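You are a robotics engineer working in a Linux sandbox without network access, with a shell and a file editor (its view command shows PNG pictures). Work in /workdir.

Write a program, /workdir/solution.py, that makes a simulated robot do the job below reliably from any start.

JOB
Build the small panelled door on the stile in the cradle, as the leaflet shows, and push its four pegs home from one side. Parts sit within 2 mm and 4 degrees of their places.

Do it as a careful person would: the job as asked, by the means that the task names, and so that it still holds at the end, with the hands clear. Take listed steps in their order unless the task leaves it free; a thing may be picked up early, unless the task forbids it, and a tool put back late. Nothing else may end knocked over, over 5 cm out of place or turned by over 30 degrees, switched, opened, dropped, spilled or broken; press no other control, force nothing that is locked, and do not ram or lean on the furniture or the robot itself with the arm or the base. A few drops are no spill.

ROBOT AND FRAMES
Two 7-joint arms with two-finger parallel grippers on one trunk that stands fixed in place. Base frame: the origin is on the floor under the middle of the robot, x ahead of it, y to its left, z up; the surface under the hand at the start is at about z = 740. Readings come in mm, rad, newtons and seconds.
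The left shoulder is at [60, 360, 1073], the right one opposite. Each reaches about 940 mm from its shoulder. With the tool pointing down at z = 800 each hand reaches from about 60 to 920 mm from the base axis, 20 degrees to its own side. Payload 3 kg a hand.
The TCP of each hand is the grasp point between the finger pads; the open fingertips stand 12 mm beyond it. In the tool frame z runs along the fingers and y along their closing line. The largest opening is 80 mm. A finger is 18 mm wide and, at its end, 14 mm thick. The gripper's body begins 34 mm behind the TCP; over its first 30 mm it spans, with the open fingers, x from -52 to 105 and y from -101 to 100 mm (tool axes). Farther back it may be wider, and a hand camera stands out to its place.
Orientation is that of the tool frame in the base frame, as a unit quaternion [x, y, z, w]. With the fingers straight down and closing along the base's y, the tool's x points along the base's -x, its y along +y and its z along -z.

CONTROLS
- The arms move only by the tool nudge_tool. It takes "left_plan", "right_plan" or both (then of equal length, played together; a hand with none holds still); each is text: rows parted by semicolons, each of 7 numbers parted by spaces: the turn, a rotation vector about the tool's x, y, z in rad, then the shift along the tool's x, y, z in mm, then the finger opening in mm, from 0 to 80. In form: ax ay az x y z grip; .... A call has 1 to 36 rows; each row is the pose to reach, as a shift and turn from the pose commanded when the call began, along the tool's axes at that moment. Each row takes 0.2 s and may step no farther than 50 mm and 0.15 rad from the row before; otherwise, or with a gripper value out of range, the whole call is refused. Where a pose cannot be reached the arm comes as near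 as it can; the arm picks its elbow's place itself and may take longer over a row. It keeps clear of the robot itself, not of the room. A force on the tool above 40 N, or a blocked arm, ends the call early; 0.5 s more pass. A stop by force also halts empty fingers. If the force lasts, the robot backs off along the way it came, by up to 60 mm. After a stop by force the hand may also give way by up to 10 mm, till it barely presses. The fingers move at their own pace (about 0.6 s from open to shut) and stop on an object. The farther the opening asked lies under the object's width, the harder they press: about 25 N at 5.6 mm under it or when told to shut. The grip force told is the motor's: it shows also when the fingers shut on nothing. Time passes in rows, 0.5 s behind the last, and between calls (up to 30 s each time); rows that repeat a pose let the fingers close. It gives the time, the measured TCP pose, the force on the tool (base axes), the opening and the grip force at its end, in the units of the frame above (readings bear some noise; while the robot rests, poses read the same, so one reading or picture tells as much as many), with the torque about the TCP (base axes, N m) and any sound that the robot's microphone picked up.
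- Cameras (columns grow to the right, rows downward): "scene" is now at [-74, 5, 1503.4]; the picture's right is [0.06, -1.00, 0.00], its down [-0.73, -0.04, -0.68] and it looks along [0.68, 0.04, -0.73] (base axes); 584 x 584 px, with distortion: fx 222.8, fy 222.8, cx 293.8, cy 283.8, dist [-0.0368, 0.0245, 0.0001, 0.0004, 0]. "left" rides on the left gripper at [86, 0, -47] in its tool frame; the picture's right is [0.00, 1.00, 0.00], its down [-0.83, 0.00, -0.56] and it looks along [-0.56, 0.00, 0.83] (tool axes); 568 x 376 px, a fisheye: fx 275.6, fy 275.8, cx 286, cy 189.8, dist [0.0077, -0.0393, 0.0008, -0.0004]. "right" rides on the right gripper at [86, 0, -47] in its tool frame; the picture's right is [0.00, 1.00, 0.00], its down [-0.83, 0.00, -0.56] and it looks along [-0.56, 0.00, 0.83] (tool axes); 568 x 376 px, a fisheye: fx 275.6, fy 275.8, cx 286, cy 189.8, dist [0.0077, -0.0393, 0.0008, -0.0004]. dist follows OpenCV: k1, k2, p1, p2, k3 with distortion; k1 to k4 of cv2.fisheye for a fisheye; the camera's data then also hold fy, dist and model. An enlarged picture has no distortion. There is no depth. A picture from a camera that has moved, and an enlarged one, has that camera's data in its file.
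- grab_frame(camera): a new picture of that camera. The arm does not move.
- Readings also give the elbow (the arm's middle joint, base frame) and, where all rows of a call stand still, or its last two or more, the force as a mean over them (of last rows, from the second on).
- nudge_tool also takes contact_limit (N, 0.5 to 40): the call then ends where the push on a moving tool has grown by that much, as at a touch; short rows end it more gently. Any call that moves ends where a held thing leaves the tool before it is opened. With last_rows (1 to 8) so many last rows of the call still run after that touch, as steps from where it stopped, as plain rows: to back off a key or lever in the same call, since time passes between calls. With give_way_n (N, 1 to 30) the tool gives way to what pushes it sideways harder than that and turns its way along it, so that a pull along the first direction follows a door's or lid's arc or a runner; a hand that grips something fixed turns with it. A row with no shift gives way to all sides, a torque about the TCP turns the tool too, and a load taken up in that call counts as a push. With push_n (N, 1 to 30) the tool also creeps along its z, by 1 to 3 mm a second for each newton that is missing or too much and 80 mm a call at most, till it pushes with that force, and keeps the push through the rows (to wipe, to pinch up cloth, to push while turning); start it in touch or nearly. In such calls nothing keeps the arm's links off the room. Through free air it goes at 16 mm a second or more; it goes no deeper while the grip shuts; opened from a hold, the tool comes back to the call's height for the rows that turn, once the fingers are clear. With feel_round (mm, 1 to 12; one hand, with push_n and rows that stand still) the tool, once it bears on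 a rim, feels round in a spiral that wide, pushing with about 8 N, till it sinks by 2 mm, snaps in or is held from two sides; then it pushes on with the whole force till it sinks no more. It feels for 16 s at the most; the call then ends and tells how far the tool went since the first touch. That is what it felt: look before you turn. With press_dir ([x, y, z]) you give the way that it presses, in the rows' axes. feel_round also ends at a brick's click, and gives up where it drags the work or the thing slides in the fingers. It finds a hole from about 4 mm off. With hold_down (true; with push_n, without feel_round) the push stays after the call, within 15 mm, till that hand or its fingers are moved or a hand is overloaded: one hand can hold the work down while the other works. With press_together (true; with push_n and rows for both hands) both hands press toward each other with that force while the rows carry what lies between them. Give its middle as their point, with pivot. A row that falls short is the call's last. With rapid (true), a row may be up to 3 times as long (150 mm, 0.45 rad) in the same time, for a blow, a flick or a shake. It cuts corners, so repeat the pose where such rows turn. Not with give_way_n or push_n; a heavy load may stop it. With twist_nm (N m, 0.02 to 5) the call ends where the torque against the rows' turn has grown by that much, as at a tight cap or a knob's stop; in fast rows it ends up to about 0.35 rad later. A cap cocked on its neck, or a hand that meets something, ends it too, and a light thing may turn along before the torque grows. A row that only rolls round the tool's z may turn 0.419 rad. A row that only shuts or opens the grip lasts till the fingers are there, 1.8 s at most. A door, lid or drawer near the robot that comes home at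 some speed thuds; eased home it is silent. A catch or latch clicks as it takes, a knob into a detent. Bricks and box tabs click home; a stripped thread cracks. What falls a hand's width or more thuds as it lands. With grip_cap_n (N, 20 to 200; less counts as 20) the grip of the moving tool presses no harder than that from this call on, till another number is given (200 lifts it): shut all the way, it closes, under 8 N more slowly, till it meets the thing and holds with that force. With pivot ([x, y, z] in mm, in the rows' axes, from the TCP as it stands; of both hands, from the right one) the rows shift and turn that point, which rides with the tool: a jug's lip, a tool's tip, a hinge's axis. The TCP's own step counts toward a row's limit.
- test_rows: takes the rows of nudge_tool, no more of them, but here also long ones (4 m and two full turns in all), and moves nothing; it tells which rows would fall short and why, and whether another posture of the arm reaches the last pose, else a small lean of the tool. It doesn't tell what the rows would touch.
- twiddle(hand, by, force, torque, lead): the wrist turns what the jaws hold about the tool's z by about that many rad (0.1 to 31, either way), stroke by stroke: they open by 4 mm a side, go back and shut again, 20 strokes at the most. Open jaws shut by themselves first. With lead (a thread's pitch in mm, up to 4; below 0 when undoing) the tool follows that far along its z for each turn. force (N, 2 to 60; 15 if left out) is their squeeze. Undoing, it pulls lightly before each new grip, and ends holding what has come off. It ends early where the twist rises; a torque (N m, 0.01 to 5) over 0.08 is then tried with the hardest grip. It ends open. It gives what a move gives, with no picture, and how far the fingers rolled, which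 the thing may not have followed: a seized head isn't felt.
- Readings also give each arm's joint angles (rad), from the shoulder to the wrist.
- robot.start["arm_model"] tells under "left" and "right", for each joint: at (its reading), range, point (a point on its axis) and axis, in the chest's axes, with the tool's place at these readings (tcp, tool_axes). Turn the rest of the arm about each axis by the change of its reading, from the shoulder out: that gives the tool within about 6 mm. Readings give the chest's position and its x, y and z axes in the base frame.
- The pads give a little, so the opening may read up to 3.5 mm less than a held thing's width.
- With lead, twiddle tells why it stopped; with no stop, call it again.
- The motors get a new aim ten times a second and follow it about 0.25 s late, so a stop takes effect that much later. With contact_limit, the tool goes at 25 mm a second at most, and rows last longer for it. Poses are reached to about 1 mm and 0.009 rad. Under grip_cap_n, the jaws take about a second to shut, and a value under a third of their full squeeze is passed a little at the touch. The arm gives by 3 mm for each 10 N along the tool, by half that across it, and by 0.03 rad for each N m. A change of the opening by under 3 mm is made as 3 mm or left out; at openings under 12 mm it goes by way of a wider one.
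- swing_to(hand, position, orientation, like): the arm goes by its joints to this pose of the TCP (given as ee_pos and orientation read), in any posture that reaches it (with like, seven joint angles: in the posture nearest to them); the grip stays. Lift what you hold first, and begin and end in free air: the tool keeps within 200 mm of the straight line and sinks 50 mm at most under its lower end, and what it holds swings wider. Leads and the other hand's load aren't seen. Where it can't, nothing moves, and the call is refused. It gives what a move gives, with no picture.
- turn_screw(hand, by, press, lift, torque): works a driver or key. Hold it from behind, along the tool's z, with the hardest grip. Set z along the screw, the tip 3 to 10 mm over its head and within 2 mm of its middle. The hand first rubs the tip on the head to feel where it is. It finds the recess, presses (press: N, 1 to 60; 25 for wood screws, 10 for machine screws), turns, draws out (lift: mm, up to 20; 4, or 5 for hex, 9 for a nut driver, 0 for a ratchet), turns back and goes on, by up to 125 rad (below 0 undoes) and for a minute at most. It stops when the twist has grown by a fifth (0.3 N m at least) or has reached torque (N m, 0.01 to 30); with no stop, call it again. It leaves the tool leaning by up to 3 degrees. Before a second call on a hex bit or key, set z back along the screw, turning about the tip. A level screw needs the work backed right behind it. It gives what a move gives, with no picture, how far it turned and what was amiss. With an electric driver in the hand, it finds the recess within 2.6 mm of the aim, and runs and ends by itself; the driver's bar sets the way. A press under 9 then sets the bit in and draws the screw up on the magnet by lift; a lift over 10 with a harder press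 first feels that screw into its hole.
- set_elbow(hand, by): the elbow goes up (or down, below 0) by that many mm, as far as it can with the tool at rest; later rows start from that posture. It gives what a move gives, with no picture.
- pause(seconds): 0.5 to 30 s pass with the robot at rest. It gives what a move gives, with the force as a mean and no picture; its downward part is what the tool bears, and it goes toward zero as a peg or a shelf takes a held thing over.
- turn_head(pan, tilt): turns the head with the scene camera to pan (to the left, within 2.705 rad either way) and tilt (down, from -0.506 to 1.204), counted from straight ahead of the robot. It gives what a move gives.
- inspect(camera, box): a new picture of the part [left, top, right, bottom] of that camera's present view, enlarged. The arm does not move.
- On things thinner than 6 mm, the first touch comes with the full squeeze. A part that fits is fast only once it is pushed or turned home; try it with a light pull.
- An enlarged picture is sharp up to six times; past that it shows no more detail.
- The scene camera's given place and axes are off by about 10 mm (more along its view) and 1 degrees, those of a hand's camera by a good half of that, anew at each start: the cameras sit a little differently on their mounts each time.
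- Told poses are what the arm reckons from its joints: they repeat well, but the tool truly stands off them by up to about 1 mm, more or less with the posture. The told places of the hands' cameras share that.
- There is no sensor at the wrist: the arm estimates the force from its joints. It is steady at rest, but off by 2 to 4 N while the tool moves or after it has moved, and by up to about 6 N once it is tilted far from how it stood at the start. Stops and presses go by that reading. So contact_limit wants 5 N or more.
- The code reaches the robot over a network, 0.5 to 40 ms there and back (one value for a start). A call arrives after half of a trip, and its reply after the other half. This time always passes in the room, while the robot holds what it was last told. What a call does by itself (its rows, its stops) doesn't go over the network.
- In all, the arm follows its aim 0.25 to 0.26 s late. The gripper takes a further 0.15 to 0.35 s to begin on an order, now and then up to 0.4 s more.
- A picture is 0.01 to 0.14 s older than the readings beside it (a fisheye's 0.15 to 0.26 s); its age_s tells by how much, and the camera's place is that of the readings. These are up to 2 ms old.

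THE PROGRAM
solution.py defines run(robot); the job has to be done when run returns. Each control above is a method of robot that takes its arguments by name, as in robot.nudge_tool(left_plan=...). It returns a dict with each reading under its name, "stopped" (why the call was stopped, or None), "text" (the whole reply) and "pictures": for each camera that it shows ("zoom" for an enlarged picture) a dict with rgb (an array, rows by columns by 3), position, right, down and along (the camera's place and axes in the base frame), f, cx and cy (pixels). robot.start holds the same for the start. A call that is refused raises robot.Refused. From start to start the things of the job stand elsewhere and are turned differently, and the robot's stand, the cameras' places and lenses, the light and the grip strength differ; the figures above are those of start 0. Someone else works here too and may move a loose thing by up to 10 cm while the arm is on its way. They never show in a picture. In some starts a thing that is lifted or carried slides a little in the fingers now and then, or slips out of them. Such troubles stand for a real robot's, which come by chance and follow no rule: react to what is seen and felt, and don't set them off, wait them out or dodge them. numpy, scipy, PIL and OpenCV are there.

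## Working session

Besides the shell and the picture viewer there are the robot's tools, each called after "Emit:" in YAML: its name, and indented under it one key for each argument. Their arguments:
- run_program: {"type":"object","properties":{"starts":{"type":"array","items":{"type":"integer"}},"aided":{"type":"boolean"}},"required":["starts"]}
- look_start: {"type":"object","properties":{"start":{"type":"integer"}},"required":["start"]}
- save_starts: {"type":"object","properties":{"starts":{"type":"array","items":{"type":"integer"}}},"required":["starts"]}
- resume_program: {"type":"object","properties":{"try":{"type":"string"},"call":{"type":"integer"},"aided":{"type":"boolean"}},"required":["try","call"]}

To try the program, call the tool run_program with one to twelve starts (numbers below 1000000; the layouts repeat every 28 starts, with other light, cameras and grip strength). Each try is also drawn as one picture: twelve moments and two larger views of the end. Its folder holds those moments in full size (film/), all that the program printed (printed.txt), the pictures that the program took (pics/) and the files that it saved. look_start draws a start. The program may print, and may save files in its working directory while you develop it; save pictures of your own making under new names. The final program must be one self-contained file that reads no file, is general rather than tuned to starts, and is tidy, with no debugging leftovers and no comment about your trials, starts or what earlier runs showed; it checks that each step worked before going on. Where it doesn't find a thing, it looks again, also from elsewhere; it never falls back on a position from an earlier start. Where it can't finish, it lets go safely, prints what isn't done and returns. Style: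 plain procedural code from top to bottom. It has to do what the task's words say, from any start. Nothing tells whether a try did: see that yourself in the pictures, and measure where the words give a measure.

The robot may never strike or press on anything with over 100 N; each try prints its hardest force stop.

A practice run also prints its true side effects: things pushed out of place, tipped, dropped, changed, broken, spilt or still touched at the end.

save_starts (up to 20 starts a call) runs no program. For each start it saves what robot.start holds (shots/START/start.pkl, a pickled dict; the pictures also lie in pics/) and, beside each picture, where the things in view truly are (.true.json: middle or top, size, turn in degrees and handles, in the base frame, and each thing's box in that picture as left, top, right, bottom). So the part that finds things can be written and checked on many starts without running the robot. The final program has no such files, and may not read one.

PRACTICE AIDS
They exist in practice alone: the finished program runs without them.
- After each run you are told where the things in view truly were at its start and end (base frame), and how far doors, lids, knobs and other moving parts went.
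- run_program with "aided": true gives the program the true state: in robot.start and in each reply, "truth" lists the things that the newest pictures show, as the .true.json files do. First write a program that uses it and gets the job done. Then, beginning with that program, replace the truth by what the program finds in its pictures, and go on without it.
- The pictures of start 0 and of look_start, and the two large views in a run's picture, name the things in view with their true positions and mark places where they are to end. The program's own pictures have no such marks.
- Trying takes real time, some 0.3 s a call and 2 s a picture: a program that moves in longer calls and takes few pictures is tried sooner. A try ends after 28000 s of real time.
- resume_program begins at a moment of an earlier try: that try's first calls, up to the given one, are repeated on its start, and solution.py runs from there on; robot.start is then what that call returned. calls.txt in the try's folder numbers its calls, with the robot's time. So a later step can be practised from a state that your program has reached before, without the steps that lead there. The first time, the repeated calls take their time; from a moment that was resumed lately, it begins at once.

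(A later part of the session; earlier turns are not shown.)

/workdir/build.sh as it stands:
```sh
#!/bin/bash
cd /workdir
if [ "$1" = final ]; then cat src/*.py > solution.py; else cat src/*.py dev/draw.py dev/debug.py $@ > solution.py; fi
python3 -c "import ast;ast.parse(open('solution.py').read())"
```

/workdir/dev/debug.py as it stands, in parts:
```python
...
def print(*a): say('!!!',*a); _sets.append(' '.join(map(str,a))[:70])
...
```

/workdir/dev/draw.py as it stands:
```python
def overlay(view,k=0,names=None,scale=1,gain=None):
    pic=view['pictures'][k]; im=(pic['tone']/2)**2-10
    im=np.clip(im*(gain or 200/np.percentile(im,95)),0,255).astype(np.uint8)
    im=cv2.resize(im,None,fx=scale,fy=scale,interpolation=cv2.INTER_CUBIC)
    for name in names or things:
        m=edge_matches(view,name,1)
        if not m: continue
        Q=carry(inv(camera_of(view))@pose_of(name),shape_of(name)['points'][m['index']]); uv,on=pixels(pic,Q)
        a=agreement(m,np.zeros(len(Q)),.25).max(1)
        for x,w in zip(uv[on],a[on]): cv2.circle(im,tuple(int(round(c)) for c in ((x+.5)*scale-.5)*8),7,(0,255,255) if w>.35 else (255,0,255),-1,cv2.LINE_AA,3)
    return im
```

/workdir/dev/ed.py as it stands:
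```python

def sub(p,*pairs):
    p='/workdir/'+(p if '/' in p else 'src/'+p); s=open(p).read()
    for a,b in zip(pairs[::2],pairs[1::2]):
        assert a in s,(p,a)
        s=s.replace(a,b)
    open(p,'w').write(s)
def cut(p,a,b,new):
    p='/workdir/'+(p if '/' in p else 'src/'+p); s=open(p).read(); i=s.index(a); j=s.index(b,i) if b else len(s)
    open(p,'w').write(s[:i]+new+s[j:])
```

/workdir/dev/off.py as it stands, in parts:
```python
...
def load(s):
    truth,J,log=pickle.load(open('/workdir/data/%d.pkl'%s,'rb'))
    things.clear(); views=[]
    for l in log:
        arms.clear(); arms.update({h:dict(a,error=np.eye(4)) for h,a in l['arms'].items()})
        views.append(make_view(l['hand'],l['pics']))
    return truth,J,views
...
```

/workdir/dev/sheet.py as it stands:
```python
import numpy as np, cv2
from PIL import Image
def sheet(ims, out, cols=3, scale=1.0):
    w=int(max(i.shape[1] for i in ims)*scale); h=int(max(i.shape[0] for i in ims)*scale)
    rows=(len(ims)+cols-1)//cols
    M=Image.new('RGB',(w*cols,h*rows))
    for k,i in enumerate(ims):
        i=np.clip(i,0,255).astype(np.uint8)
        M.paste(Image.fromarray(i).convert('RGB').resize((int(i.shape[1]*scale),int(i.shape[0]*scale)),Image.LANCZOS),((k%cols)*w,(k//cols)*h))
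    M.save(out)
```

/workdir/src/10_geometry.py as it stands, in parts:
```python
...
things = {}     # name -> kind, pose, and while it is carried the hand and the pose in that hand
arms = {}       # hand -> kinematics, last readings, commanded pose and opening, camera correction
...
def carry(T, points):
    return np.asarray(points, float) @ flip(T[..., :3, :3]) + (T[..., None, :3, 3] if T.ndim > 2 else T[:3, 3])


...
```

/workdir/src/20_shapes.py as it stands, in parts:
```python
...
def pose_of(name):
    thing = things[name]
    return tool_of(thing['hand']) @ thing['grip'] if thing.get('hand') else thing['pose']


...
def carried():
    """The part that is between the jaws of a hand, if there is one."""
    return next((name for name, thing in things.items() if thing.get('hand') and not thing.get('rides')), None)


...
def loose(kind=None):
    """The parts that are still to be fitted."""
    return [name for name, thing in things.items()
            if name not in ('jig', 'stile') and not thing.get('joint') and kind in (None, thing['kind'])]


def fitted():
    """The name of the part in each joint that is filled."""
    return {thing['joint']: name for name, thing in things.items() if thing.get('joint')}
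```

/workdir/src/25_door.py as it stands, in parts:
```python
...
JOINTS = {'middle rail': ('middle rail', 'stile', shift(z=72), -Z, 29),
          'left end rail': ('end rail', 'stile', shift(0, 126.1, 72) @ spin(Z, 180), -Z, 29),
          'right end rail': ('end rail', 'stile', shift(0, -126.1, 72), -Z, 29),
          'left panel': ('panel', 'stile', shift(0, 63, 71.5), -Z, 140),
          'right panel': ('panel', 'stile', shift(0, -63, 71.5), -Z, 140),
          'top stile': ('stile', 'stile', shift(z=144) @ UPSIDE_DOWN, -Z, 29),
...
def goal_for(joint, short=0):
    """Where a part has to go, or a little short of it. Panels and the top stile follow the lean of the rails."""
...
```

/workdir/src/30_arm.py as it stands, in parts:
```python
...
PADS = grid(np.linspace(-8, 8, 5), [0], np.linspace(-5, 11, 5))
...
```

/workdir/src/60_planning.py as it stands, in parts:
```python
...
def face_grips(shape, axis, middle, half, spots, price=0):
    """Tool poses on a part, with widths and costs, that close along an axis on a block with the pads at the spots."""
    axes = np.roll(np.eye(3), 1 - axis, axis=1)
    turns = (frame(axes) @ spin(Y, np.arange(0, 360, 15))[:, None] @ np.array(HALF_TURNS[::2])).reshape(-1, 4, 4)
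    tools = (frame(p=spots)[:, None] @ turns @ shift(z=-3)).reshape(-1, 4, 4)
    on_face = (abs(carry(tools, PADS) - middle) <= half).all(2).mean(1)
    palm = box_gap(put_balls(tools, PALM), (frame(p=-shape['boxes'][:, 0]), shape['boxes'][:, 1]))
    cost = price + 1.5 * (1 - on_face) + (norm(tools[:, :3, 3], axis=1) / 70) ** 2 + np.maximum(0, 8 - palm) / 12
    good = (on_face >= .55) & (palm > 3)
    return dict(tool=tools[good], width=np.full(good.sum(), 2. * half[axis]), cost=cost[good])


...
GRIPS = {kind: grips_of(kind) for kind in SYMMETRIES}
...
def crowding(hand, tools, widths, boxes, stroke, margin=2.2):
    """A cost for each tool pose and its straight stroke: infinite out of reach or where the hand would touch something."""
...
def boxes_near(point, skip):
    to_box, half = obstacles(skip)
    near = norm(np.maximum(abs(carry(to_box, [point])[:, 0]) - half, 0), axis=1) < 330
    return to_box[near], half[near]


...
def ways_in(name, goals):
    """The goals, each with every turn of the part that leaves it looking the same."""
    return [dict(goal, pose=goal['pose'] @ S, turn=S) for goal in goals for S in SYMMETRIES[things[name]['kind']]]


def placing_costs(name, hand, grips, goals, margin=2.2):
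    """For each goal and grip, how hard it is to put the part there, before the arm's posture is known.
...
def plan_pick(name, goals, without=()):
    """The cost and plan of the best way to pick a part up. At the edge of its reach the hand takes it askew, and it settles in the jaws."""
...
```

```bash
cd /workdir && cat > dev/t24.py <<'EOF'
exec(open('/workdir/dev/off.py').read())
for run in sorted(glob.glob('/workdir/runs/051*'))[0:12]:
  for f in sorted(glob.glob(run+'/state_*.pkl'),key=lambda f:int(f.split('_')[-1][:-4]))[1:]:
    things.clear(); t,a=pickle.load(open(f,'rb')); things.update(t); arms.update(a)
    kinds = [kind for kind, *_ in JOINTS.values() if loose(kind)]
    if not kinds or kinds[0]!='stile' or carried() or any(x.get('lost') for x in things.values()): continue
    kind=kinds[0]; n='top stile'
    goals = [goal_for(joint, 0) for joint in JOINTS if JOINTS[joint][0] == kind and joint not in fitted()]
    c,plan=plan_pick(n,ways_in(n,goals))
    print(run[-7:],round(c,2),pose_of(n)[:3,3].round(),pose_of(n)[:3,2].round(2),plan['hand'],plan['tool'][:3,3].round(),plan['tool'][:3,2].round(2),plan['width'])
    break
EOF
python3 dev/t24.py
```

```text
start55 0.55 [672. -11. 772.] [-0. -0. -1.] right [  0.  26. -11.] [ 0.   -0.26  0.97] 22.0
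start56 0.42 [672. -11. 772.] [-0.  0. -1.] right [  0.  26. -11.] [ 0.   -0.26  0.97] 22.0
start57 0.38 [672.  40. 772.] [-0. -0. -1.] left [  0.  26. -11.] [ 0.   -0.26  0.97] 22.0
start58 0.43 [672. -11. 772.] [-0. -0. -1.] right [  0.  26. -11.] [ 0.   -0.26  0.97] 22.0
start60 0.5 [672. -11. 772.] [-0.  0. -1.] right [  0.  26. -11.] [ 0.   -0.26  0.97] 22.0
start61 0.23 [672.  89. 772.] [-0. -0. -1.] left [  0.  25. -11.] [0. 0. 1.] 22.0
start62 0.28 [ 672. -110.  773.] [-0.  0. -1.] right [  0.  25. -11.] [0. 0. 1.] 22.0
start63 0.23 [672.  90. 772.] [ 0.  0. -1.] left [  0.  25. -11.] [0. 0. 1.] 22.0
start64 0.23 [672.  90. 773.] [-0.  0. -1.] left [  0.  25. -11.] [0. 0. 1.] 22.0
start65 0.44 [672. -11. 772.] [-0. -0. -1.] right [  0.  26. -11.] [ 0.   -0.26  0.97] 22.0
start70 0.48 [672. -10. 772.] [ 0. -0. -1.] right [  0.  26. -11.] [ 0.   -0.26  0.97] 22.0
```

```bash
cd /workdir && python3 - <<'EOF'
exec(open('/workdir/dev/ed.py').read())
sub('60_planning.py',
"""    on_face = (abs(carry(tools, PADS) - middle) <= half).all(2).mean(1)
""",
"""    on_face, once_slid = ((abs(carry(tools, PADS - slide * Z) - middle) <= half).all(2).mean(1) for slide in (0, 12))
""",
"""    cost = price + 1.5 * (1 - on_face) + (norm""",
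"""    cost = price + 1.5 - 1.1 * on_face - .4 * once_slid + (norm""")
EOF
python3 dev/t24.py; python3 dev/t23.py | cut -c1-150
```

```text
start55 0.74 [672. -11. 772.] [-0. -0. -1.] right [  0.  26. -11.] [ 0.   -0.26  0.97] 22.0
start56 0.61 [672. -11. 772.] [-0.  0. -1.] right [  0.  26. -11.] [ 0.   -0.26  0.97] 22.0
start57 0.57 [672.  40. 772.] [-0. -0. -1.] left [  0.  26. -11.] [ 0.   -0.26  0.97] 22.0
start58 0.62 [672. -11. 772.] [-0. -0. -1.] right [  0.  26. -11.] [ 0.   -0.26  0.97] 22.0
start60 0.7 [672. -11. 772.] [-0.  0. -1.] right [  0.  26. -11.] [ 0.   -0.26  0.97] 22.0
start61 0.39 [672.  89. 772.] [-0. -0. -1.] left [  0.  25. -11.] [0. 0. 1.] 22.0
start62 0.44 [ 672. -110.  773.] [-0.  0. -1.] right [  0.  25. -11.] [0. 0. 1.] 22.0
start63 0.39 [672.  90. 772.] [ 0.  0. -1.] left [  0.  25. -11.] [0. 0. 1.] 22.0
start64 0.39 [672.  90. 773.] [-0.  0. -1.] left [  0.  25. -11.] [0. 0. 1.] 22.0
start65 0.63 [672. -11. 772.] [-0. -0. -1.] right [  0.  26. -11.] [ 0.   -0.26  0.97] 22.0
start70 0.67 [672. -10. 772.] [ 0. -0. -1.] right [  0.  26. -11.] [ 0.   -0.26  0.97] 22.0
start56 rail 3 [ -5.   0. -20.] 1.0 vias 2 len  83 far  54 x 718..816 zmax  932 0.1s | vias 2 len  83 far   4 x 570..790 zmax  932 0.1s
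start56 rail 2 [ 9.  0. -2.] 0.8 vias 2 len  91 far   4 x 525..790 zmax 1072 0.1s | vias 2 len  91 far   2 x 525..790 zmax 1078 0.1s
start56 rail 1 [ 5.  0. 40.] 1.0 vias 2 len  90 far  71 x 743..806 zmax  932 0.1s | vias 3 len 107 far   2 x 668..790 zmax  992 0.3s
start56 top stile [  0.  26. -11.] 1.0 vias 3 len  86 far   3 x 563..790 zmax 1057 0.1s | vias 3 len  97 far   2 x 638..790 zmax 1122 0.3s
start57 rail 2 [-5.  0. -0.] 1.0 vias 2 len  85 far  12 x 714..790 zmax  952 0.1s | vias 2 len  94 far   4 x 665..790 zmax  970 0.1s
start57 rail 3 [-5.  0. -0.] 1.0 vias 2 len  84 far  74 x 767..818 zmax 1190 0.1s | vias 4 len 108 far   9 x 670..806 zmax 1000 0.3s
start57 rail 1 [5. 0. 0.] 1.0 vias 2 len  89 far  89 x 789..837 zmax  983 0.1s | vias 3 len 100 far   8 x 575..801 zmax 1022 0.2s
start57 top stile [  0.  26. -11.] 1.0 vias 3 len  41 far   5 x 642..790 zmax 1070 0.1s | vias 3 len  45 far   3 x 584..790 zmax 1033 0.1s
start58 rail 3 [-5.  0. -0.] 1.0 vias 2 len  80 far  80 x 790..861 zmax  953 0.1s | vias 4 len  98 far   7 x 681..799 zmax 1024 0.2s
start58 rail 1 [5. 0. 0.] 1.0 vias 2 len  82 far  77 x 771..857 zmax 1290 0.2s | vias 3 len 101 far   7 x 610..823 zmax 1082 0.2s
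start58 rail 2 [-9.  0. -0.] 0.8 vias 2 len 103 far  43 x 734..807 zmax  933 0.1s | vias 3 len 112 far   2 x 521..790 zmax  934 0.2s
start58 rail 2 [ 5.  0. 40.] 1.0 vias 2 len  88 far  34 x 641..792 zmax  932 0.1s | vias 3 len  97 far   2 x 641..790 zmax  934 0.3s
start58 top stile [  0.  26. -11.] 1.0 vias 2 len 100 far   4 x 582..790 zmax 1069 0.2s | vias 3 len  87 far   4 x 652..790 zmax 1099 0.1s
start59 rail 2 [-5.  0. -0.] 1.0 vias 2 len  93 far  93 x 790..884 zmax  932 0.1s | vias 3 len 137 far  17 x 597..846 zmax 1334 0.1s
start59 rail 1 [-9.  0. 40.] 0.8 vias 2 len  81 far  81 x 790..889 zmax 1133 0.1s | vias 3 len 124 far  15 x 620..832 zmax  992 0.2s
start59 rail 3 [  0.   3. -40.] 1.0 
start60 rail 1 [-5.  0. 39.] 0.96 vias 2 len 113 far 113 x 790..881 zmax 1061 0.1s | vias 3 len 136 far   9 x 672..804 zmax  976 0.3s
start60 rail 2 [-9.  0. 19.] 0.76 vias 2 len 130 far  88 x 652..857 zmax 1669 0.4s | vias 3 len 159 far  13 x 613..829 zmax 1058 0.3s
start60 rail 3 [  0.  13. -40.] 1.0 
start60 top stile [  0.  26. -11.] 1.0 vias 2 len 100 far   4 x 582..790 zmax 1069 0.2s | vias 3 len  87 far   4 x 614..790 zmax 1345 0.3s
start61 rail 2 [  1.   0. -20.] 1.0 vias 2 len 100 far  75 x 704..870 zmax 1207 0.1s | vias 3 len 128 far   2 x 655..790 zmax 1010 0.5s
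start61 rail 3 [5. 0. 0.] 1.0 vias 2 len  98 far  98 x 790..854 zmax 1118 0.1s | vias 3 len 111 far   5 x 472..790 zmax  940 0.2s
start61 rail 3 [ 5.  0. 19.] 0.96 vias 2 len 134 far  80 x 745..828 zmax 1045 0.1s | vias 3 len 150 far   4 x 584..790 zmax 1102 0.6s
start61 top stile [  0.  25. -11.] 1.0 vias 3 len  43 far   7 x 589..790 zmax 1104 0.1s | vias 3 len  42 far   3 x 628..790 zmax 1025 0.1s
start62 rail 1 [ -4.   0. -22.] 0.96 vias 2 len  51 far  31 x 717..793 zmax  944 0.1s | vias 2 len  59 far   2 x 502..790 zmax  933 0.1s
start62 rail 3 [  1.   0. -40.] 1.0 
start62 rail 2 [9. 0. 2.] 0.8 vias 2 len  79 far  79 x 790..935 zmax 1127 0.1s | vias 5 len 133 far  24 x 591..873 zmax 1024 0.2s
start62 top stile [  0.  25. -11.] 1.0 vias 3 len  98 far  17 x 642..790 zmax 1170 0.2s | vias 3 len  99 far   3 x 595..790 zmax 1160 0.2s
```

```bash
cd /workdir && sed -n 1,30p src/30_arm.py && cat >> dev/t24.py <<'EOF'
g=GRIPS['stile']; T=pose_of(n)
idx=np.flatnonzero((abs(g['tool'][:,1,3]-25)<2)&(g['tool'][:,2,2]>.95)&(g['width']==22))
G=ways_in(n,goals)
for k in idx:
    t=g['tool'][k:k+1]
    print(t[0,:3,3].round(),t[0,:3,2].round(2),t[0,:3,0].round(2),g['cost'][k].round(2),crowding('right',T@t,g['width'][k:k+1],boxes_near(T[:3,3],[n]),60*Z).round(2),placing_costs(n,'right',dict(tool=t,width=g['width'][k:k+1]),G).round(2).ravel())
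EOF
python3 dev/t24.py | tail -20
```

```text
# ---------------------------------------------------------------- the arms: kinematics and clearance

def balls(radius, *axes):
    centres = grid(*axes)
    return np.c_[centres, np.full(len(centres), radius)]


PALM = np.r_[balls(19, [0], np.linspace(-84, 84, 9), (-54, -75, -96)), balls(7, (-7, 7), np.linspace(-90, 90, 15), [-41]),
             balls(28, [0], (-40, 0, 40), [-82]), balls(7, (-46, -36), (-10, 0, 10), (-52, -62, -72, -81)),
             balls(22, [90], [0], [-66]), balls(11, [42], [0], [-89]), balls(11, [62], [0], [-80]),
             balls(26, [0], (-70, 70), [-135]), balls(49, [0], [0], (-145, -195, -245))]
FINGER = np.r_[balls(3.5, (-5.5, 0, 5.5), (3.5, 11), (-3, 3, 8.5)), balls(6, (-4.5, 4.5), [14], [-11]),
               balls(6, (-4.5, 4.5), [18.5], (-19, -28))]
PADS = grid(np.linspace(-8, 8, 5), [0], np.linspace(-5, 11, 5))
CAMERA = frame(np.array([[0, -.828, -.5607], [1, 0, 0], [0, -.5607, .828]]), (86, 0, -47))
DOWN = spin(Y, 180)


def hand_balls(opening):
    finger = FINGER + [0, opening / 2, 0, 0]
    return np.r_[PALM, finger, finger * [1, -1, 1, 1]]


def put_balls(T, spheres):
    centres = carry(T, spheres[:, :3])
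    return np.concatenate([centres, np.broadcast_to(spheres[:, 3:], centres.shape[:-1] + (1,))], -1)


def set_up_arms(start):
    chest = frame(np.array(start['chest axes']).T, start['chest position'])
start61 0.39 [672.  89. 772.] [-0. -0. -1.] left [  0.  25. -11.] [0. 0. 1.] 22.0
start62 0.44 [ 672. -110.  773.] [-0.  0. -1.] right [  0.  25. -11.] [0. 0. 1.] 22.0
start63 0.39 [672.  90. 772.] [ 0.  0. -1.] left [  0.  25. -11.] [0. 0. 1.] 22.0
start64 0.39 [672.  90. 773.] [-0.  0. -1.] left [  0.  25. -11.] [0. 0. 1.] 22.0
start65 0.63 [672. -11. 772.] [-0. -0. -1.] right [  0.  26. -11.] [ 0.   -0.26  0.97] 22.0
start70 0.67 [672. -10. 772.] [ 0. -0. -1.] right [  0.  26. -11.] [ 0.   -0.26  0.97] 22.0
[  0.  24. -11.] [0.   0.26 0.97] [ 0.   -0.97  0.26] 0.34 [0.82] [inf inf]
[  0.  24. -11.] [0.   0.26 0.97] [ 0.    0.97 -0.26] 0.34 [0.82] [inf inf]
[  0.  25. -11.] [0. 0. 1.] [ 0. -1.  0.] 0.31 [0.] [inf inf]
[  0.  25. -11.] [0. 0. 1.] [ 0.  1. -0.] 0.31 [0.] [inf inf]
[  0.  26. -11.] [ 0.   -0.26  0.97] [ 0.   -0.97 -0.26] 0.35 [0.03] [inf  0.]
[  0.  26. -11.] [ 0.   -0.26  0.97] [0.   0.97 0.26] 0.35 [0.03] [inf  0.]
[ 0. 24. -3.] [0.   0.26 0.97] [ 0.    0.97 -0.26] 0.15 [1.05] [inf inf]
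[ 0. 25. -3.] [0. 0. 1.] [ 0. -1.  0.] 0.13 [0.32] [inf inf]
[ 0. 25. -3.] [0. 0. 1.] [ 0.  1. -0.] 0.13 [0.32] [inf inf]
[ 0. 26. -3.] [ 0.   -0.26  0.97] [ 0.   -0.97 -0.26] 0.17 [0.87] [inf  0.]
[ 0. 24.  5.] [0.   0.26 0.97] [ 0.    0.97 -0.26] 0.32 [inf] [0.61  inf]
[ 0. 25.  5.] [0. 0. 1.] [ 0. -1.  0.] 0.13 [inf] [inf inf]
[ 0. 25.  5.] [0. 0. 1.] [ 0.  1. -0.] 0.13 [inf] [inf inf]
[ 0. 26.  5.] [ 0.   -0.26  0.97] [ 0.   -0.97 -0.26] 0.33 [inf] [ inf 0.05]
```

```bash
cd /workdir && ./build.sh && rm -rf keep/src_052 && cp -r src keep/src_052 && cat dev/debug.py | head -120
```

```text
import time, os, pickle, traceback, copy, builtins
from PIL import Image
np.set_printoptions(precision=2,suppress=True,linewidth=170)
_t0=time.time(); _n=[0]; _calls=[0]; _rt=[0]; _shots=[0]; _log=open('log.txt','w'); _sets=[]; _refits=[]
def say(*a): builtins.print('[%4.0f %3d]'%(time.time()-_t0,_calls[0]),*a,flush=True,file=_log)
def print(*a): say('!!!',*a); _sets.append(' '.join(map(str,a))[:70])
def pv(T): return untwist(T)*[1,1,1,57.3,57.3,57.3]
def save_sheet(ims,tag):
    _n[0]+=1; M=np.concatenate(ims,1); Image.fromarray(M).save('v%03d_%s.jpg'%(_n[0],tag.replace(' ','_')),quality=80); return _n[0]
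def wrap(fn,after=None,before=None):
    f=globals()[fn]
    def g(*a,**k):
        b=before(*a,**k) if before else None
        r=f(*a,**k)
        if after: after(r,b,*a,**k)
        return r
    globals()[fn]=g
def _mv(r,b,hand,shots): r['shots']=list(range(_shots[0]-len(shots),_shots[0]))
wrap('make_view',_mv)
def bare(views): return [{k:copy.deepcopy(x) for k,x in v.items() if k!='pictures'} for v in views]
def _pre(views,name,changes=None,*a):
    _refits.append(dict(things=copy.deepcopy(things),arms=copy.deepcopy(arms),views=bare(views),name=name,changes=None if changes is None else len(changes),args=a))
    return pose_of(name)
def _refit(r,b,views,name,*a,**k):
    n=save_sheet([overlay(v,i) for v in views for i in range(min(2,len(v['pictures'])))],name)
    say(' refit v%d'%n,name,'score %.2f'%r,'n',[len(support([v],name)) for v in views],'moved',np.round(pv(inv(b)@pose_of(name)),1),'at',np.round(pose_of(name)[:3,3],1),
        'views',np.array([view_suits(v) for v in views]),np.round([norm(v['slack'][:3]) for v in views],1),*(['gap',arms[things[name]['hand']]['gap']] if things[name].get('hand') else []))
wrap('refit',_refit,_pre)
_finds=[]
def _pf(views,shape,centre,radius): _finds.append(dict(things=copy.deepcopy(things),arms=copy.deepcopy(arms),views=bare(views),centre=centre,kind=[k for k in SHAPES if SHAPES[k] is shape][0]))
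wrap('guess_poses',None,_pf)
wrap('close_in',None,lambda robot,name,plan: say('take',name,things[name]['kind'],plan['hand'],'w',plan['width'],'skew',plan['skew'],'tcp in part',plan['tool'][:3,3],'z',(pose_of(name)@plan['tool'])[:3,2],'from',things[name].get('hand')))
wrap('set_jaws',lambda r,b,robot,hand,o: o==0 and say(' gap',hand,arms[hand]['gap']))
wrap('push',lambda r,b,robot,hand,way,d,f: say(' push',hand,'asked %.1f went %.1f'%(d,(arms[hand]['pose'][:3,3]-b)@way),'limit',f,r,'F',arms[hand]['force']),lambda robot,hand,*a: arms[hand]['pose'][:3,3])
wrap('insert',None,lambda robot,name,goal: say('insert',name,goal.get('joint'),things[name]['hand'],'short',goal['short'],'z',arms[things[name]['hand']]['pose'][:3,2]))
wrap('set_down',None,lambda robot,name: say('set down',name))
wrap('inspect_door',None,lambda robot: say('inspect'))
wrap('put_aside',None,lambda robot,name: say('put aside',name))
wrap('weigh_rails',lambda *a: say(' votes',{n:(t['kind'][:3],np.round(t['votes']-t['votes'].max()).tolist()) for n,t in things.items() if 'rail' in n and not t.get('joint')}))
wrap('pick_out',lambda r,b,views,name,*a: say(' pick_out',name,'%.2f'%r,pose_of(name)[:3,3] if name in things else ''))
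wrap('calibrate',lambda r,b,views: say('calibrated',r,pv(pose_of('jig')),[pv(arms[h]['lens']) for h in HANDS],np.array([support([v],'jig').mean() for v in views])))
wrap('measure_joint',lambda r,b,robot,name,joint,*a: say('SEATED',name,joint,np.array(misfit(name,joint)),'jig',pv(pose_of('jig'))[[0,1,2,5]]))
wrap('press_home',None,lambda robot,name: say('press',name,things[name]['proud']))
def _save(robot):
    pickle.dump((things,arms),open('state_%d.pkl'%_calls[0],'wb')); say('--- step')
wrap('next_step',None,_save)
class Spy:
    def __init__(s,r): s.r=r; s.start=r.start; s.Refused=r.Refused
    def __getattr__(s,k):
        f=getattr(s.r,k)
        def g(**kw):
            t=time.time(); rep=f(**kw); _calls[0]+=1; _rt[0]+=time.time()-t; _shots[0]+=k=='inspect'
            for l in rep.get('text','').split('\n'):
                if any(w in l.lower() for w in ('heard','stopped','short')) and 'as was asked' not in l: say('   TEXT',k,l[:160])
            return rep
        return g
_run=run
def run(robot):
    try: _run(Spy(robot))
    except Exception: say(traceback.format_exc()); _sets.append(traceback.format_exc()[-60:])
    say('end; robot time',round(_rt[0]))
    pickle.dump(_finds,open('finds.pkl','wb')); pickle.dump(_refits,open('refits.pkl','wb'))
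    builtins.print('fitted',len(fitted()),'proud',[round(float(things[n]['proud']),1) for n in fitted().values()],_sets[-6:],len(_sets))

_la=lever_apart
def lever_apart(robot,name,wedge):
    _g=globals()['glide']; fs=[]
    def g(robot_,hand,T,*a,**k):
        r=_g(robot_,hand,T,*a,**k); fs.append(round(float(norm(arms[hand]['force'])))); return r
    globals()['glide']=g
    try: _la(robot,name,wedge)
    finally: globals()['glide']=_g; say(' lever forces',fs,'gaps',[arms[h]['gap'] for h in HANDS])
wrap('shove',None,lambda robot,name,plan: say('shove',name,plan['hand'],plan['stroke'],plan['tool'][:3,2:].T.ravel()))
```

Emit:
run_program:
  starts: [66,67,68,69,71,72,73,74,75,76,77,78]

```text
start 66: the program ran to its end; ended at 848 s after 716 calls; force stops 0; side effects: none; picture: runs/052_start66/film.png
truly, at the start (base frame, mm): end rail middle [856.0, 325.0, 781.0], turned 94.0 degrees; end rail middle [702.0, 361.0, 791.0], turned 96.0 degrees; middle rail middle [820.0, 302.0, 763.0], turned -7.0 degrees; raised panel middle [820.0, -310.0, 812.0], turned -90.0 degrees; raised panel middle [895.0, -310.0, 812.0], turned -90.0 degrees; grooved stile middle [672.0, -10.0, 772.0], turned -90.0 degrees; door peg middle [723.0, -255.0, 792.0], turned -90.0 degrees; door peg middle [723.0, -295.0, 792.0], turned -90.0 degrees; door peg middle [723.0, -335.0, 792.0], turned -90.0 degrees; door peg middle [723.0, -375.0, 792.0], turned -90.0 degrees; grooved stile middle [790.0, -20.0, 796.0], turned -90.0 degrees
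truly, at the end (base frame, mm): end rail middle [790.0, 105.0, 868.0], turned -90.0 degrees; end rail middle [790.0, -146.0, 868.0], turned 90.0 degrees; middle rail middle [790.0, -20.0, 868.0], turned 90.0 degrees; raised panel middle [790.0, -83.0, 868.0], turned -90.0 degrees; raised panel middle [790.0, 42.0, 868.0], turned 90.0 degrees; grooved stile middle [790.0, -20.0, 940.0], turned 90.0 degrees; door peg middle [782.0, 105.0, 801.0], turned -85.0 degrees; door peg middle [782.0, -147.0, 801.0], turned -89.0 degrees; door peg middle [782.0, -147.0, 935.0], turned -88.0 degrees; door peg middle [783.0, 105.0, 935.0], turned -85.0 degrees; grooved stile middle [790.0, -21.0, 796.0], turned -90.0 degrees
fitted 10 proud [0.6, 0.6, 0.0, 1.1, 0.1, 0.6, 0.9, 0.0, 0.2, 0.1] ['the door is built and pegged'] 1

start 67: the program ran to its end; ended at 887 s after 810 calls; force stops 0; side effects: none; picture: runs/052_start67/film.png
truly, at the start (base frame, mm): end rail middle [858.0, 248.0, 763.0], turned 25.0 degrees; end rail middle [729.0, 220.0, 795.0], turned -58.0 degrees; middle rail middle [769.0, 393.0, 763.0], turned 1.0 degrees; raised panel middle [820.0, -310.0, 812.0], turned -90.0 degrees; raised panel middle [895.0, -310.0, 812.0], turned -90.0 degrees; grooved stile middle [672.0, -10.0, 772.0], turned -90.0 degrees; door peg middle [723.0, -255.0, 792.0], turned -90.0 degrees; door peg middle [723.0, -295.0, 792.0], turned -90.0 degrees; door peg middle [723.0, -335.0, 792.0], turned -90.0 degrees; door peg middle [723.0, -375.0, 792.0], turned -90.0 degrees; grooved stile middle [790.0, -20.0, 796.0], turned -90.0 degrees
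truly, at the end (base frame, mm): end rail middle [790.0, 106.0, 868.0], turned -90.0 degrees; end rail middle [790.0, -146.0, 868.0], turned 90.0 degrees; middle rail middle [790.0, -20.0, 868.0], turned -90.0 degrees; raised panel middle [790.0, -83.0, 868.0], turned -90.0 degrees; raised panel middle [791.0, 43.0, 868.0], turned 90.0 degrees; grooved stile middle [790.0, -20.0, 940.0], turned 90.0 degrees; door peg middle [782.0, 106.0, 801.0], turned -88.0 degrees; door peg middle [782.0, -146.0, 801.0], turned -89.0 degrees; door peg middle [782.0, 106.0, 935.0], turned -88.0 degrees; door peg middle [783.0, -146.0, 935.0], turned -88.0 degrees; grooved stile middle [790.0, -20.0, 796.0], turned -90.0 degrees
fitted 10 proud [0.4, 0.2, 0.4, 0.6, 0.3, 0.8, 0.2, 0.3, 0.0, 0.1] ['the rail 1 would not go in', 'the rail 2 slipped out of the jaws', 'the door is built and pegged'] 3

start 68: the program ran to its end; ended at 856 s after 742 calls; force stops 0; side effects: none; picture: runs/052_start68/film.png
truly, at the start (base frame, mm): end rail middle [863.0, 385.0, 763.0], turned -77.0 degrees; end rail middle [808.0, 213.0, 763.0], turned 35.0 degrees; middle rail middle [838.0, 322.0, 763.0], turned 105.0 degrees; raised panel middle [820.0, -310.0, 812.0], turned -90.0 degrees; raised panel middle [895.0, -310.0, 812.0], turned -90.0 degrees; grooved stile middle [672.0, -10.0, 772.0], turned -90.0 degrees; door peg middle [723.0, -255.0, 792.0], turned -90.0 degrees; door peg middle [723.0, -295.0, 792.0], turned -90.0 degrees; door peg middle [723.0, -335.0, 792.0], turned -90.0 degrees; door peg middle [723.0, -375.0, 792.0], turned -90.0 degrees; grooved stile middle [790.0, -20.0, 796.0], turned -90.0 degrees; door jig board middle [790.0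, -20.0, 772.0], turned -90.0 degrees
truly, at the end (base frame, mm): end rail middle [790.0, 106.0, 868.0], turned -90.0 degrees; end rail middle [790.0, -146.0, 868.0], turned 90.0 degrees; middle rail middle [790.0, -20.0, 868.0], turned -90.0 degrees; raised panel middle [790.0, -83.0, 868.0], turned -90.0 degrees; raised panel middle [790.0, 42.0, 868.0], turned 90.0 degrees; grooved stile middle [791.0, -20.0, 940.0], turned 90.0 degrees; door peg middle [782.0, 106.0, 801.0], turned -85.0 degrees; door peg middle [782.0, -146.0, 801.0], turned -89.0 degrees; door peg middle [783.0, -146.0, 935.0], turned -88.0 degrees; door peg middle [782.0, 107.0, 935.0], turned -88.0 degrees; grooved stile middle [790.0, -20.0, 796.0], turned -90.0 degrees
fitted 10 proud [0.7, 0.4, 1.1, 0.5, 0.4, 0.1, 0.9, 0.3, 0.0, 0.7] ['the grooves of the rail 2 do not suit this joint', 'the door is built and pegged'] 2

start 69: the program ran to its end; ended at 238 s after 187 calls; force stops 0; side effects: none; picture: runs/052_start69/film.png
truly, at the start (base frame, mm): end rail middle [813.0, 453.0, 763.0], turned -45.0 degrees; end rail middle [776.0, 293.0, 782.0], turned -11.0 degrees; middle rail middle [856.0, 370.0, 763.0], turned 138.0 degrees; raised panel middle [820.0, -210.0, 812.0], turned -90.0 degrees; raised panel middle [895.0, -210.0, 812.0], turned -90.0 degrees; grooved stile middle [672.0, 90.0, 772.0], turned -90.0 degrees; door peg middle [723.0, -155.0, 792.0], turned -90.0 degrees; door peg middle [723.0, -195.0, 792.0], turned -90.0 degrees; door peg middle [723.0, -235.0, 792.0], turned -90.0 degrees; door peg middle [723.0, -275.0, 792.0], turned -90.0 degrees; grooved stile middle [790.0, 80.0, 796.0], turned -90.0 degrees; door jig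 board middle [790.0, 80.0, 772.0], turned -90.0 degrees
truly, at the end (base frame, mm): end rail middle [813.0, 453.0, 763.0], turned -45.0 degrees; end rail middle [526.0, 350.0, 751.0], turned 90.0 degrees; middle rail middle [514.0, -189.0, 751.0], turned 90.0 degrees; raised panel middle [820.0, -210.0, 812.0], turned -90.0 degrees; raised panel middle [895.0, -210.0, 812.0], turned -90.0 degrees; grooved stile middle [672.0, 90.0, 772.0], turned -90.0 degrees; door peg middle [723.0, -155.0, 792.0], turned -90.0 degrees; door peg middle [723.0, -195.0, 792.0], turned -90.0 degrees; door peg middle [723.0, -235.0, 792.0], turned -90.0 degrees; door peg middle [723.0, -275.0, 792.0], turned -90.0 degrees; grooved stile middle [790.0, 80.0, 796.0], turned -90.0 degrees
fitted 0 proud [] ['the rail 3 is not seen in the hand', 'the rail 3 is not seen in the hand', 'the rail 3 is not seen in the hand', 'the rail 3 is not seen in the hand', 'not in place: middle rail, left end rail, right end rail, left panel, '] 5

start 71: the program ran to its end; ended at 1359 s after 958 calls; force stops 0; side effects: none; picture: runs/052_start71/film.png
truly, at the start (base frame, mm): end rail middle [772.0, 462.0, 763.0], turned 11.0 degrees; end rail middle [858.0, 316.0, 763.0], turned -160.0 degrees; middle rail middle [764.0, 262.0, 763.0], turned -24.0 degrees; raised panel middle [820.0, -210.0, 812.0], turned -90.0 degrees; raised panel middle [895.0, -210.0, 812.0], turned -90.0 degrees; grooved stile middle [672.0, 90.0, 772.0], turned -90.0 degrees; door peg middle [723.0, -155.0, 792.0], turned -90.0 degrees; door peg middle [723.0, -195.0, 792.0], turned -90.0 degrees; door peg middle [723.0, -235.0, 792.0], turned -90.0 degrees; door peg middle [723.0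, -275.0, 792.0], turned -90.0 degrees; grooved stile middle [790.0, 80.0, 796.0], turned -90.0 degrees; door jig board middle [790.0, 80.0, 772.0], turned -90.0 degrees
truly, at the end (base frame, mm): end rail middle [791.0, 206.0, 868.0], turned -90.0 degrees; end rail middle [791.0, -46.0, 868.0], turned 90.0 degrees; middle rail middle [790.0, 80.0, 868.0], turned -90.0 degrees; raised panel middle [791.0, 16.0, 868.0], turned -90.0 degrees; raised panel middle [987.0, -116.0, 755.0], turned -113.0 degrees; grooved stile middle [672.0, 90.0, 772.0], turned -90.0 degrees; door peg middle [724.0, -155.0, 792.0], turned -90.0 degrees; door peg middle [724.0, -195.0, 792.0], turned -90.0 degrees; door peg middle [724.0, -235.0, 792.0], turned -90.0 degrees; door peg middle [724.0, -275.0, 792.0], turned -90.0 degrees; grooved stile middle [791.0, 80.0, 796.0], turned -90.0 degrees
fitted 4 proud [1.4, 0.0, 0.1, 0.2] ['the far panel slipped out of the jaws', 'there is no grip on the panel', 'there is no grip on the panel', 'there is no grip on the panel', 'there is no grip on the panel', 'not in place: left panel, top stile, lower left peg, lower right peg, '] 9

start 72: the program ran to its end; ended at 836 s after 735 calls; force stops 0; side effects: none; picture: runs/052_start72/film.png
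truly, at the start (base frame, mm): end rail middle [852.0, 245.0, 763.0], turned 12.0 degrees; end rail middle [730.0, 260.0, 836.0], turned -90.0 degrees; middle rail middle [783.0, 427.0, 763.0], turned 174.0 degrees; raised panel middle [820.0, -260.0, 812.0], turned -90.0 degrees; raised panel middle [895.0, -260.0, 812.0], turned -90.0 degrees; grooved stile middle [672.0, 40.0, 772.0], turned -90.0 degrees; door peg middle [723.0, -205.0, 792.0], turned -90.0 degrees; door peg middle [723.0, -245.0, 792.0], turned -90.0 degrees; door peg middle [723.0, -285.0, 792.0], turned -90.0 degrees; door peg middle [723.0, -325.0, 792.0], turned -90.0 degrees; grooved stile middle [790.0, 29.0, 796.0], turned -90.0 degrees; door jig board middle [790.0, 30.0, 772.0], turned -90.0 degrees
truly, at the end (base frame, mm): end rail middle [790.0, -97.0, 868.0], turned 90.0 degrees; end rail middle [791.0, 155.0, 868.0], turned -90.0 degrees; middle rail middle [790.0, 29.0, 868.0], turned 90.0 degrees; raised panel middle [791.0, 92.0, 868.0], turned 90.0 degrees; raised panel middle [791.0, -34.0, 868.0], turned -90.0 degrees; grooved stile middle [790.0, 29.0, 940.0], turned -90.0 degrees; door peg middle [782.0, -97.0, 801.0], turned -90.0 degrees; door peg middle [783.0, 156.0, 801.0], turned -88.0 degrees; door peg middle [782.0, -96.0, 935.0], turned -88.0 degrees; door peg middle [783.0, 155.0, 935.0], turned -88.0 degrees; grooved stile middle [790.0, 29.0, 796.0], turned -90.0 degrees
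fitted 10 proud [0.4, 0.2, 0.4, 0.3, 0.0, 0.3, 0.7, 0.1, 0.0, 0.0] ['the door is built and pegged'] 1

start 73: the program ran to its end; ended at 930 s after 796 calls; force stops 0; side effects: none; picture: runs/052_start73/film.png
truly, at the start (base frame, mm): end rail middle [839.0, 62.0, 772.0], turned -2.0 degrees; end rail middle [779.0, 277.0, 763.0], turned -11.0 degrees; middle rail middle [820.0, 196.0, 763.0], turned -54.0 degrees; raised panel middle [820.0, -410.0, 812.0], turned -90.0 degrees; raised panel middle [895.0, -410.0, 812.0], turned -90.0 degrees; grooved stile middle [672.0, -110.0, 772.0], turned -90.0 degrees; door peg middle [723.0, -355.0, 792.0], turned -90.0 degrees; door peg middle [723.0, -395.0, 792.0], turned -90.0 degrees; door peg middle [723.0, -435.0, 792.0], turned -90.0 degrees; door peg middle [723.0, -475.0, 792.0], turned -90.0 degrees; grooved stile middle [790.0, -120.0, 796.0], turned -90.0 degrees
truly, at the end (base frame, mm): end rail middle [791.0, -247.0, 868.0], turned 90.0 degrees; end rail middle [791.0, 6.0, 868.0], turned -90.0 degrees; middle rail middle [790.0, -120.0, 868.0], turned -90.0 degrees; raised panel middle [791.0, -183.0, 868.0], turned -90.0 degrees; raised panel middle [790.0, -57.0, 868.0], turned 90.0 degrees; grooved stile middle [791.0, -120.0, 940.0], turned -90.0 degrees; door peg middle [783.0, -246.0, 935.0], turned -88.0 degrees; door peg middle [783.0, 5.0, 935.0], turned -88.0 degrees; door peg middle [782.0, -247.0, 801.0], turned -93.0 degrees; door peg middle [782.0, 6.0, 801.0], turned -90.0 degrees; grooved stile middle [790.0, -120.0, 796.0], turned -90.0 degrees
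fitted 10 proud [0.7, 0.5, 0.3, 0.7, 0.6, 0.4, 1.0, 0.3, 0.0, 0.0] ['the grooves of the rail 2 do not suit this joint', 'the left arm stopped on its way: stopped (left hand): the held thing l', 'the rail 2 slipped out of the jaws', 'the door is built and pegged'] 4

start 74: the program ran to its end; ended at 807 s after 726 calls; force stops 0; side effects: none; picture: runs/052_start74/film.png
truly, at the start (base frame, mm): end rail middle [817.0, 244.0, 763.0], turned 40.0 degrees; end rail middle [704.0, 351.0, 792.0], turned 71.0 degrees; middle rail middle [836.0, 320.0, 763.0], turned -143.0 degrees; raised panel middle [820.0, -310.0, 812.0], turned -90.0 degrees; raised panel middle [895.0, -310.0, 812.0], turned -90.0 degrees; grooved stile middle [672.0, -10.0, 772.0], turned -90.0 degrees; door peg middle [723.0, -255.0, 792.0], turned -90.0 degrees; door peg middle [723.0, -295.0, 792.0], turned -90.0 degrees; door peg middle [723.0, -335.0, 792.0], turned -90.0 degrees; door peg middle [723.0, -375.0, 792.0], turned -90.0 degrees; grooved stile middle [790.0, -20.0, 796.0], turned -90.0 degrees; door jig board middle [790.0, -20.0, 772.0], turned -90.0 degrees
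truly, at the end (base frame, mm): end rail middle [790.0, 106.0, 868.0], turned -90.0 degrees; end rail middle [790.0, -146.0, 868.0], turned 90.0 degrees; middle rail middle [790.0, -20.0, 868.0], turned 90.0 degrees; raised panel middle [790.0, -83.0, 868.0], turned -90.0 degrees; raised panel middle [790.0, 42.0, 868.0], turned 90.0 degrees; grooved stile middle [791.0, -20.0, 940.0], turned 90.0 degrees; door peg middle [782.0, 106.0, 801.0], turned -88.0 degrees; door peg middle [782.0, -146.0, 801.0], turned -89.0 degrees; door peg middle [782.0, 106.0, 935.0], turned -85.0 degrees; door peg middle [783.0, -145.0, 935.0], turned -88.0 degrees; grooved stile middle [790.0, -20.0, 796.0], turned -90.0 degrees
fitted 10 proud [0.7, 0.3, 0.3, 0.6, 0.2, 1.0, 0.1, 0.0, 0.0, 0.1] ['the door is built and pegged'] 1

start 75: the program ran to its end; ended at 1013 s after 850 calls; force stops 0; side effects: none; picture: runs/052_start75/film.png
truly, at the start (base frame, mm): end rail middle [849.0, 274.0, 763.0], turned -84.0 degrees; end rail middle [744.0, 188.0, 795.0], turned -94.0 degrees; middle rail middle [811.0, 233.0, 779.0], turned -118.0 degrees; raised panel middle [820.0, -310.0, 812.0], turned -90.0 degrees; raised panel middle [895.0, -310.0, 812.0], turned -90.0 degrees; grooved stile middle [672.0, -10.0, 772.0], turned -90.0 degrees; door peg middle [723.0, -255.0, 792.0], turned -90.0 degrees; door peg middle [723.0, -295.0, 792.0], turned -90.0 degrees; door peg middle [723.0, -335.0, 792.0], turned -90.0 degrees; door peg middle [723.0, -375.0, 792.0], turned -90.0 degrees; grooved stile middle [790.0, -20.0, 796.0], turned -90.0 degrees; door jig board middle [790.0, -20.0, 772.0], turned -90.0 degrees
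truly, at the end (base frame, mm): end rail middle [790.0, 106.0, 868.0], turned -90.0 degrees; end rail middle [790.0, -146.0, 868.0], turned 90.0 degrees; middle rail middle [790.0, -20.0, 868.0], turned 90.0 degrees; raised panel middle [790.0, -83.0, 868.0], turned -90.0 degrees; raised panel middle [791.0, 42.0, 868.0], turned 90.0 degrees; grooved stile middle [790.0, -20.0, 940.0], turned -90.0 degrees; door peg middle [782.0, 106.0, 801.0], turned -88.0 degrees; door peg middle [782.0, -147.0, 801.0], turned -89.0 degrees; door peg middle [782.0, 106.0, 935.0], turned -85.0 degrees; door peg middle [783.0, -146.0, 935.0], turned -89.0 degrees; grooved stile middle [790.0, -20.0, 796.0], turned -90.0 degrees
fitted 10 proud [0.3, 0.6, 0.4, 0.2, 0.8, 0.1, 0.2, 0.0, 0.0, 0.6] ['the right arm stopped on its way: stopped (right hand): the held thing', 'the top stile slipped out of the jaws', 'no free way for the right arm', 'no free way for the right arm', 'the door is built and pegged'] 5

start 76: the program ran to its end; ended at 786 s after 689 calls; force stops 0; side effects: none; picture: runs/052_start76/film.png
truly, at the start (base frame, mm): end rail middle [718.0, 365.0, 795.0], turned -89.0 degrees; end rail middle [839.0, 248.0, 763.0], turned 102.0 degrees; middle rail middle [824.0, 342.0, 763.0], turned -34.0 degrees; raised panel middle [820.0, -310.0, 812.0], turned -90.0 degrees; raised panel middle [895.0, -310.0, 812.0], turned -90.0 degrees; grooved stile middle [672.0, -10.0, 772.0], turned -90.0 degrees; door peg middle [723.0, -255.0, 792.0], turned -90.0 degrees; door peg middle [723.0, -295.0, 792.0], turned -90.0 degrees; door peg middle [723.0, -335.0, 792.0], turned -90.0 degrees; door peg middle [723.0, -375.0, 792.0], turned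 -90.0 degrees; grooved stile middle [790.0, -20.0, 796.0], turned -90.0 degrees; door jig board middle [790.0, -20.0, 772.0], turned -90.0 degrees
truly, at the end (base frame, mm): end rail middle [791.0, -146.0, 868.0], turned 90.0 degrees; end rail middle [790.0, 106.0, 868.0], turned -90.0 degrees; middle rail middle [790.0, -21.0, 868.0], turned -90.0 degrees; raised panel middle [791.0, -84.0, 868.0], turned -90.0 degrees; raised panel middle [791.0, 42.0, 868.0], turned 90.0 degrees; grooved stile middle [791.0, -20.0, 940.0], turned 90.0 degrees; door peg middle [782.0, 106.0, 801.0], turned -88.0 degrees; door peg middle [782.0, -146.0, 801.0], turned -90.0 degrees; door peg middle [783.0, -146.0, 935.0], turned -88.0 degrees; door peg middle [783.0, 106.0, 935.0], turned -88.0 degrees; grooved stile middle [790.0, -20.0, 796.0], turned -90.0 degrees
truly, parts that move: veneer press platen slides from 0 (shut) to 50 (open) mm: 0 at the start, 0 to 0 on the way, 0 at the end
fitted 10 proud [0.6, 1.0, 0.3, 0.2, 0.3, 0.2, 0.4, 0.2, 0.0, 0.0] ['the door is built and pegged'] 1

start 77: the program ran to its end; ended at 249 s after 189 calls; force stops 0; side effects: none; picture: runs/052_start77/film.png
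truly, at the start (base frame, mm): end rail middle [849.0, 235.0, 777.0], turned -110.0 degrees; end rail middle [730.0, 210.0, 836.0], turned -90.0 degrees; middle rail middle [819.0, 282.0, 763.0], turned -32.0 degrees; raised panel middle [820.0, -310.0, 812.0], turned -90.0 degrees; raised panel middle [895.0, -310.0, 812.0], turned -90.0 degrees; grooved stile middle [672.0, -10.0, 772.0], turned -90.0 degrees; door peg middle [723.0, -255.0, 792.0], turned -90.0 degrees; door peg middle [723.0, -295.0, 792.0], turned -90.0 degrees; door peg middle [723.0, -335.0, 792.0], turned -90.0 degrees; door peg middle [723.0, -375.0, 792.0], turned -90.0 degrees; grooved stile middle [790.0, -20.0, 796.0], turned -90.0 degrees
truly, at the end (base frame, mm): end rail middle [525.0, 249.0, 751.0], turned 90.0 degrees; end rail middle [730.0, 209.0, 836.0], turned -90.0 degrees; middle rail middle [932.0, 148.0, 763.0], turned -143.0 degrees; raised panel middle [820.0, -310.0, 812.0], turned -90.0 degrees; raised panel middle [895.0, -310.0, 812.0], turned -90.0 degrees; grooved stile middle [672.0, -10.0, 772.0], turned -90.0 degrees; door peg middle [723.0, -255.0, 792.0], turned -90.0 degrees; door peg middle [723.0, -295.0, 792.0], turned -90.0 degrees; door peg middle [723.0, -335.0, 792.0], turned -90.0 degrees; door peg middle [723.0, -375.0, 792.0], turned -90.0 degrees; grooved stile middle [790.0, -20.0, 796.0], turned -90.0 degrees
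fitted 0 proud [] ['the rail 3 slipped out of the jaws', 'the hand met something on its way to the rail 3', 'the hand met something on its way to the rail 3', 'the hand met something on its way to the rail 3', 'the hand met something on its way to the rail 3', 'not in place: middle rail, left end rail, right end rail, left panel, '] 7

start 78: the program ran to its end; ended at 788 s after 711 calls; force stops 0; side effects: none; picture: runs/052_start78/film.png
truly, at the start (base frame, mm): end rail middle [850.0, 261.0, 763.0], turned 63.0 degrees; end rail middle [785.0, 390.0, 763.0], turned 175.0 degrees; middle rail middle [753.0, 299.0, 833.0], turned 90.0 degrees; raised panel middle [820.0, -310.0, 812.0], turned -90.0 degrees; raised panel middle [895.0, -310.0, 812.0], turned -90.0 degrees; grooved stile middle [672.0, -10.0, 772.0], turned -90.0 degrees; door peg middle [723.0, -255.0, 792.0], turned -90.0 degrees; door peg middle [723.0, -295.0, 792.0], turned -90.0 degrees; door peg middle [723.0, -335.0, 792.0], turned -90.0 degrees; door peg middle [723.0, -375.0, 792.0], turned -90.0 degrees; grooved stile middle [790.0, -20.0, 796.0], turned -90.0 degrees
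truly, at the end (base frame, mm): end rail middle [790.0, 106.0, 868.0], turned -90.0 degrees; end rail middle [790.0, -146.0, 868.0], turned 90.0 degrees; middle rail middle [790.0, -20.0, 868.0], turned -90.0 degrees; raised panel middle [790.0, -83.0, 868.0], turned -90.0 degrees; raised panel middle [790.0, 43.0, 868.0], turned 90.0 degrees; grooved stile middle [790.0, -20.0, 940.0], turned 90.0 degrees; door peg middle [782.0, 105.0, 801.0], turned -85.0 degrees; door peg middle [782.0, -146.0, 801.0], turned -90.0 degrees; door peg middle [782.0, -147.0, 935.0], turned -88.0 degrees; door peg middle [783.0, 106.0, 935.0], turned -88.0 degrees; grooved stile middle [790.0, -20.0, 796.0], turned -90.0 degrees
fitted 10 proud [0.8, 1.1, 0.9, 1.0, 0.4, 0.3, 0.9, 0.0, 0.2, 0.0] ['the door is built and pegged'] 1
```

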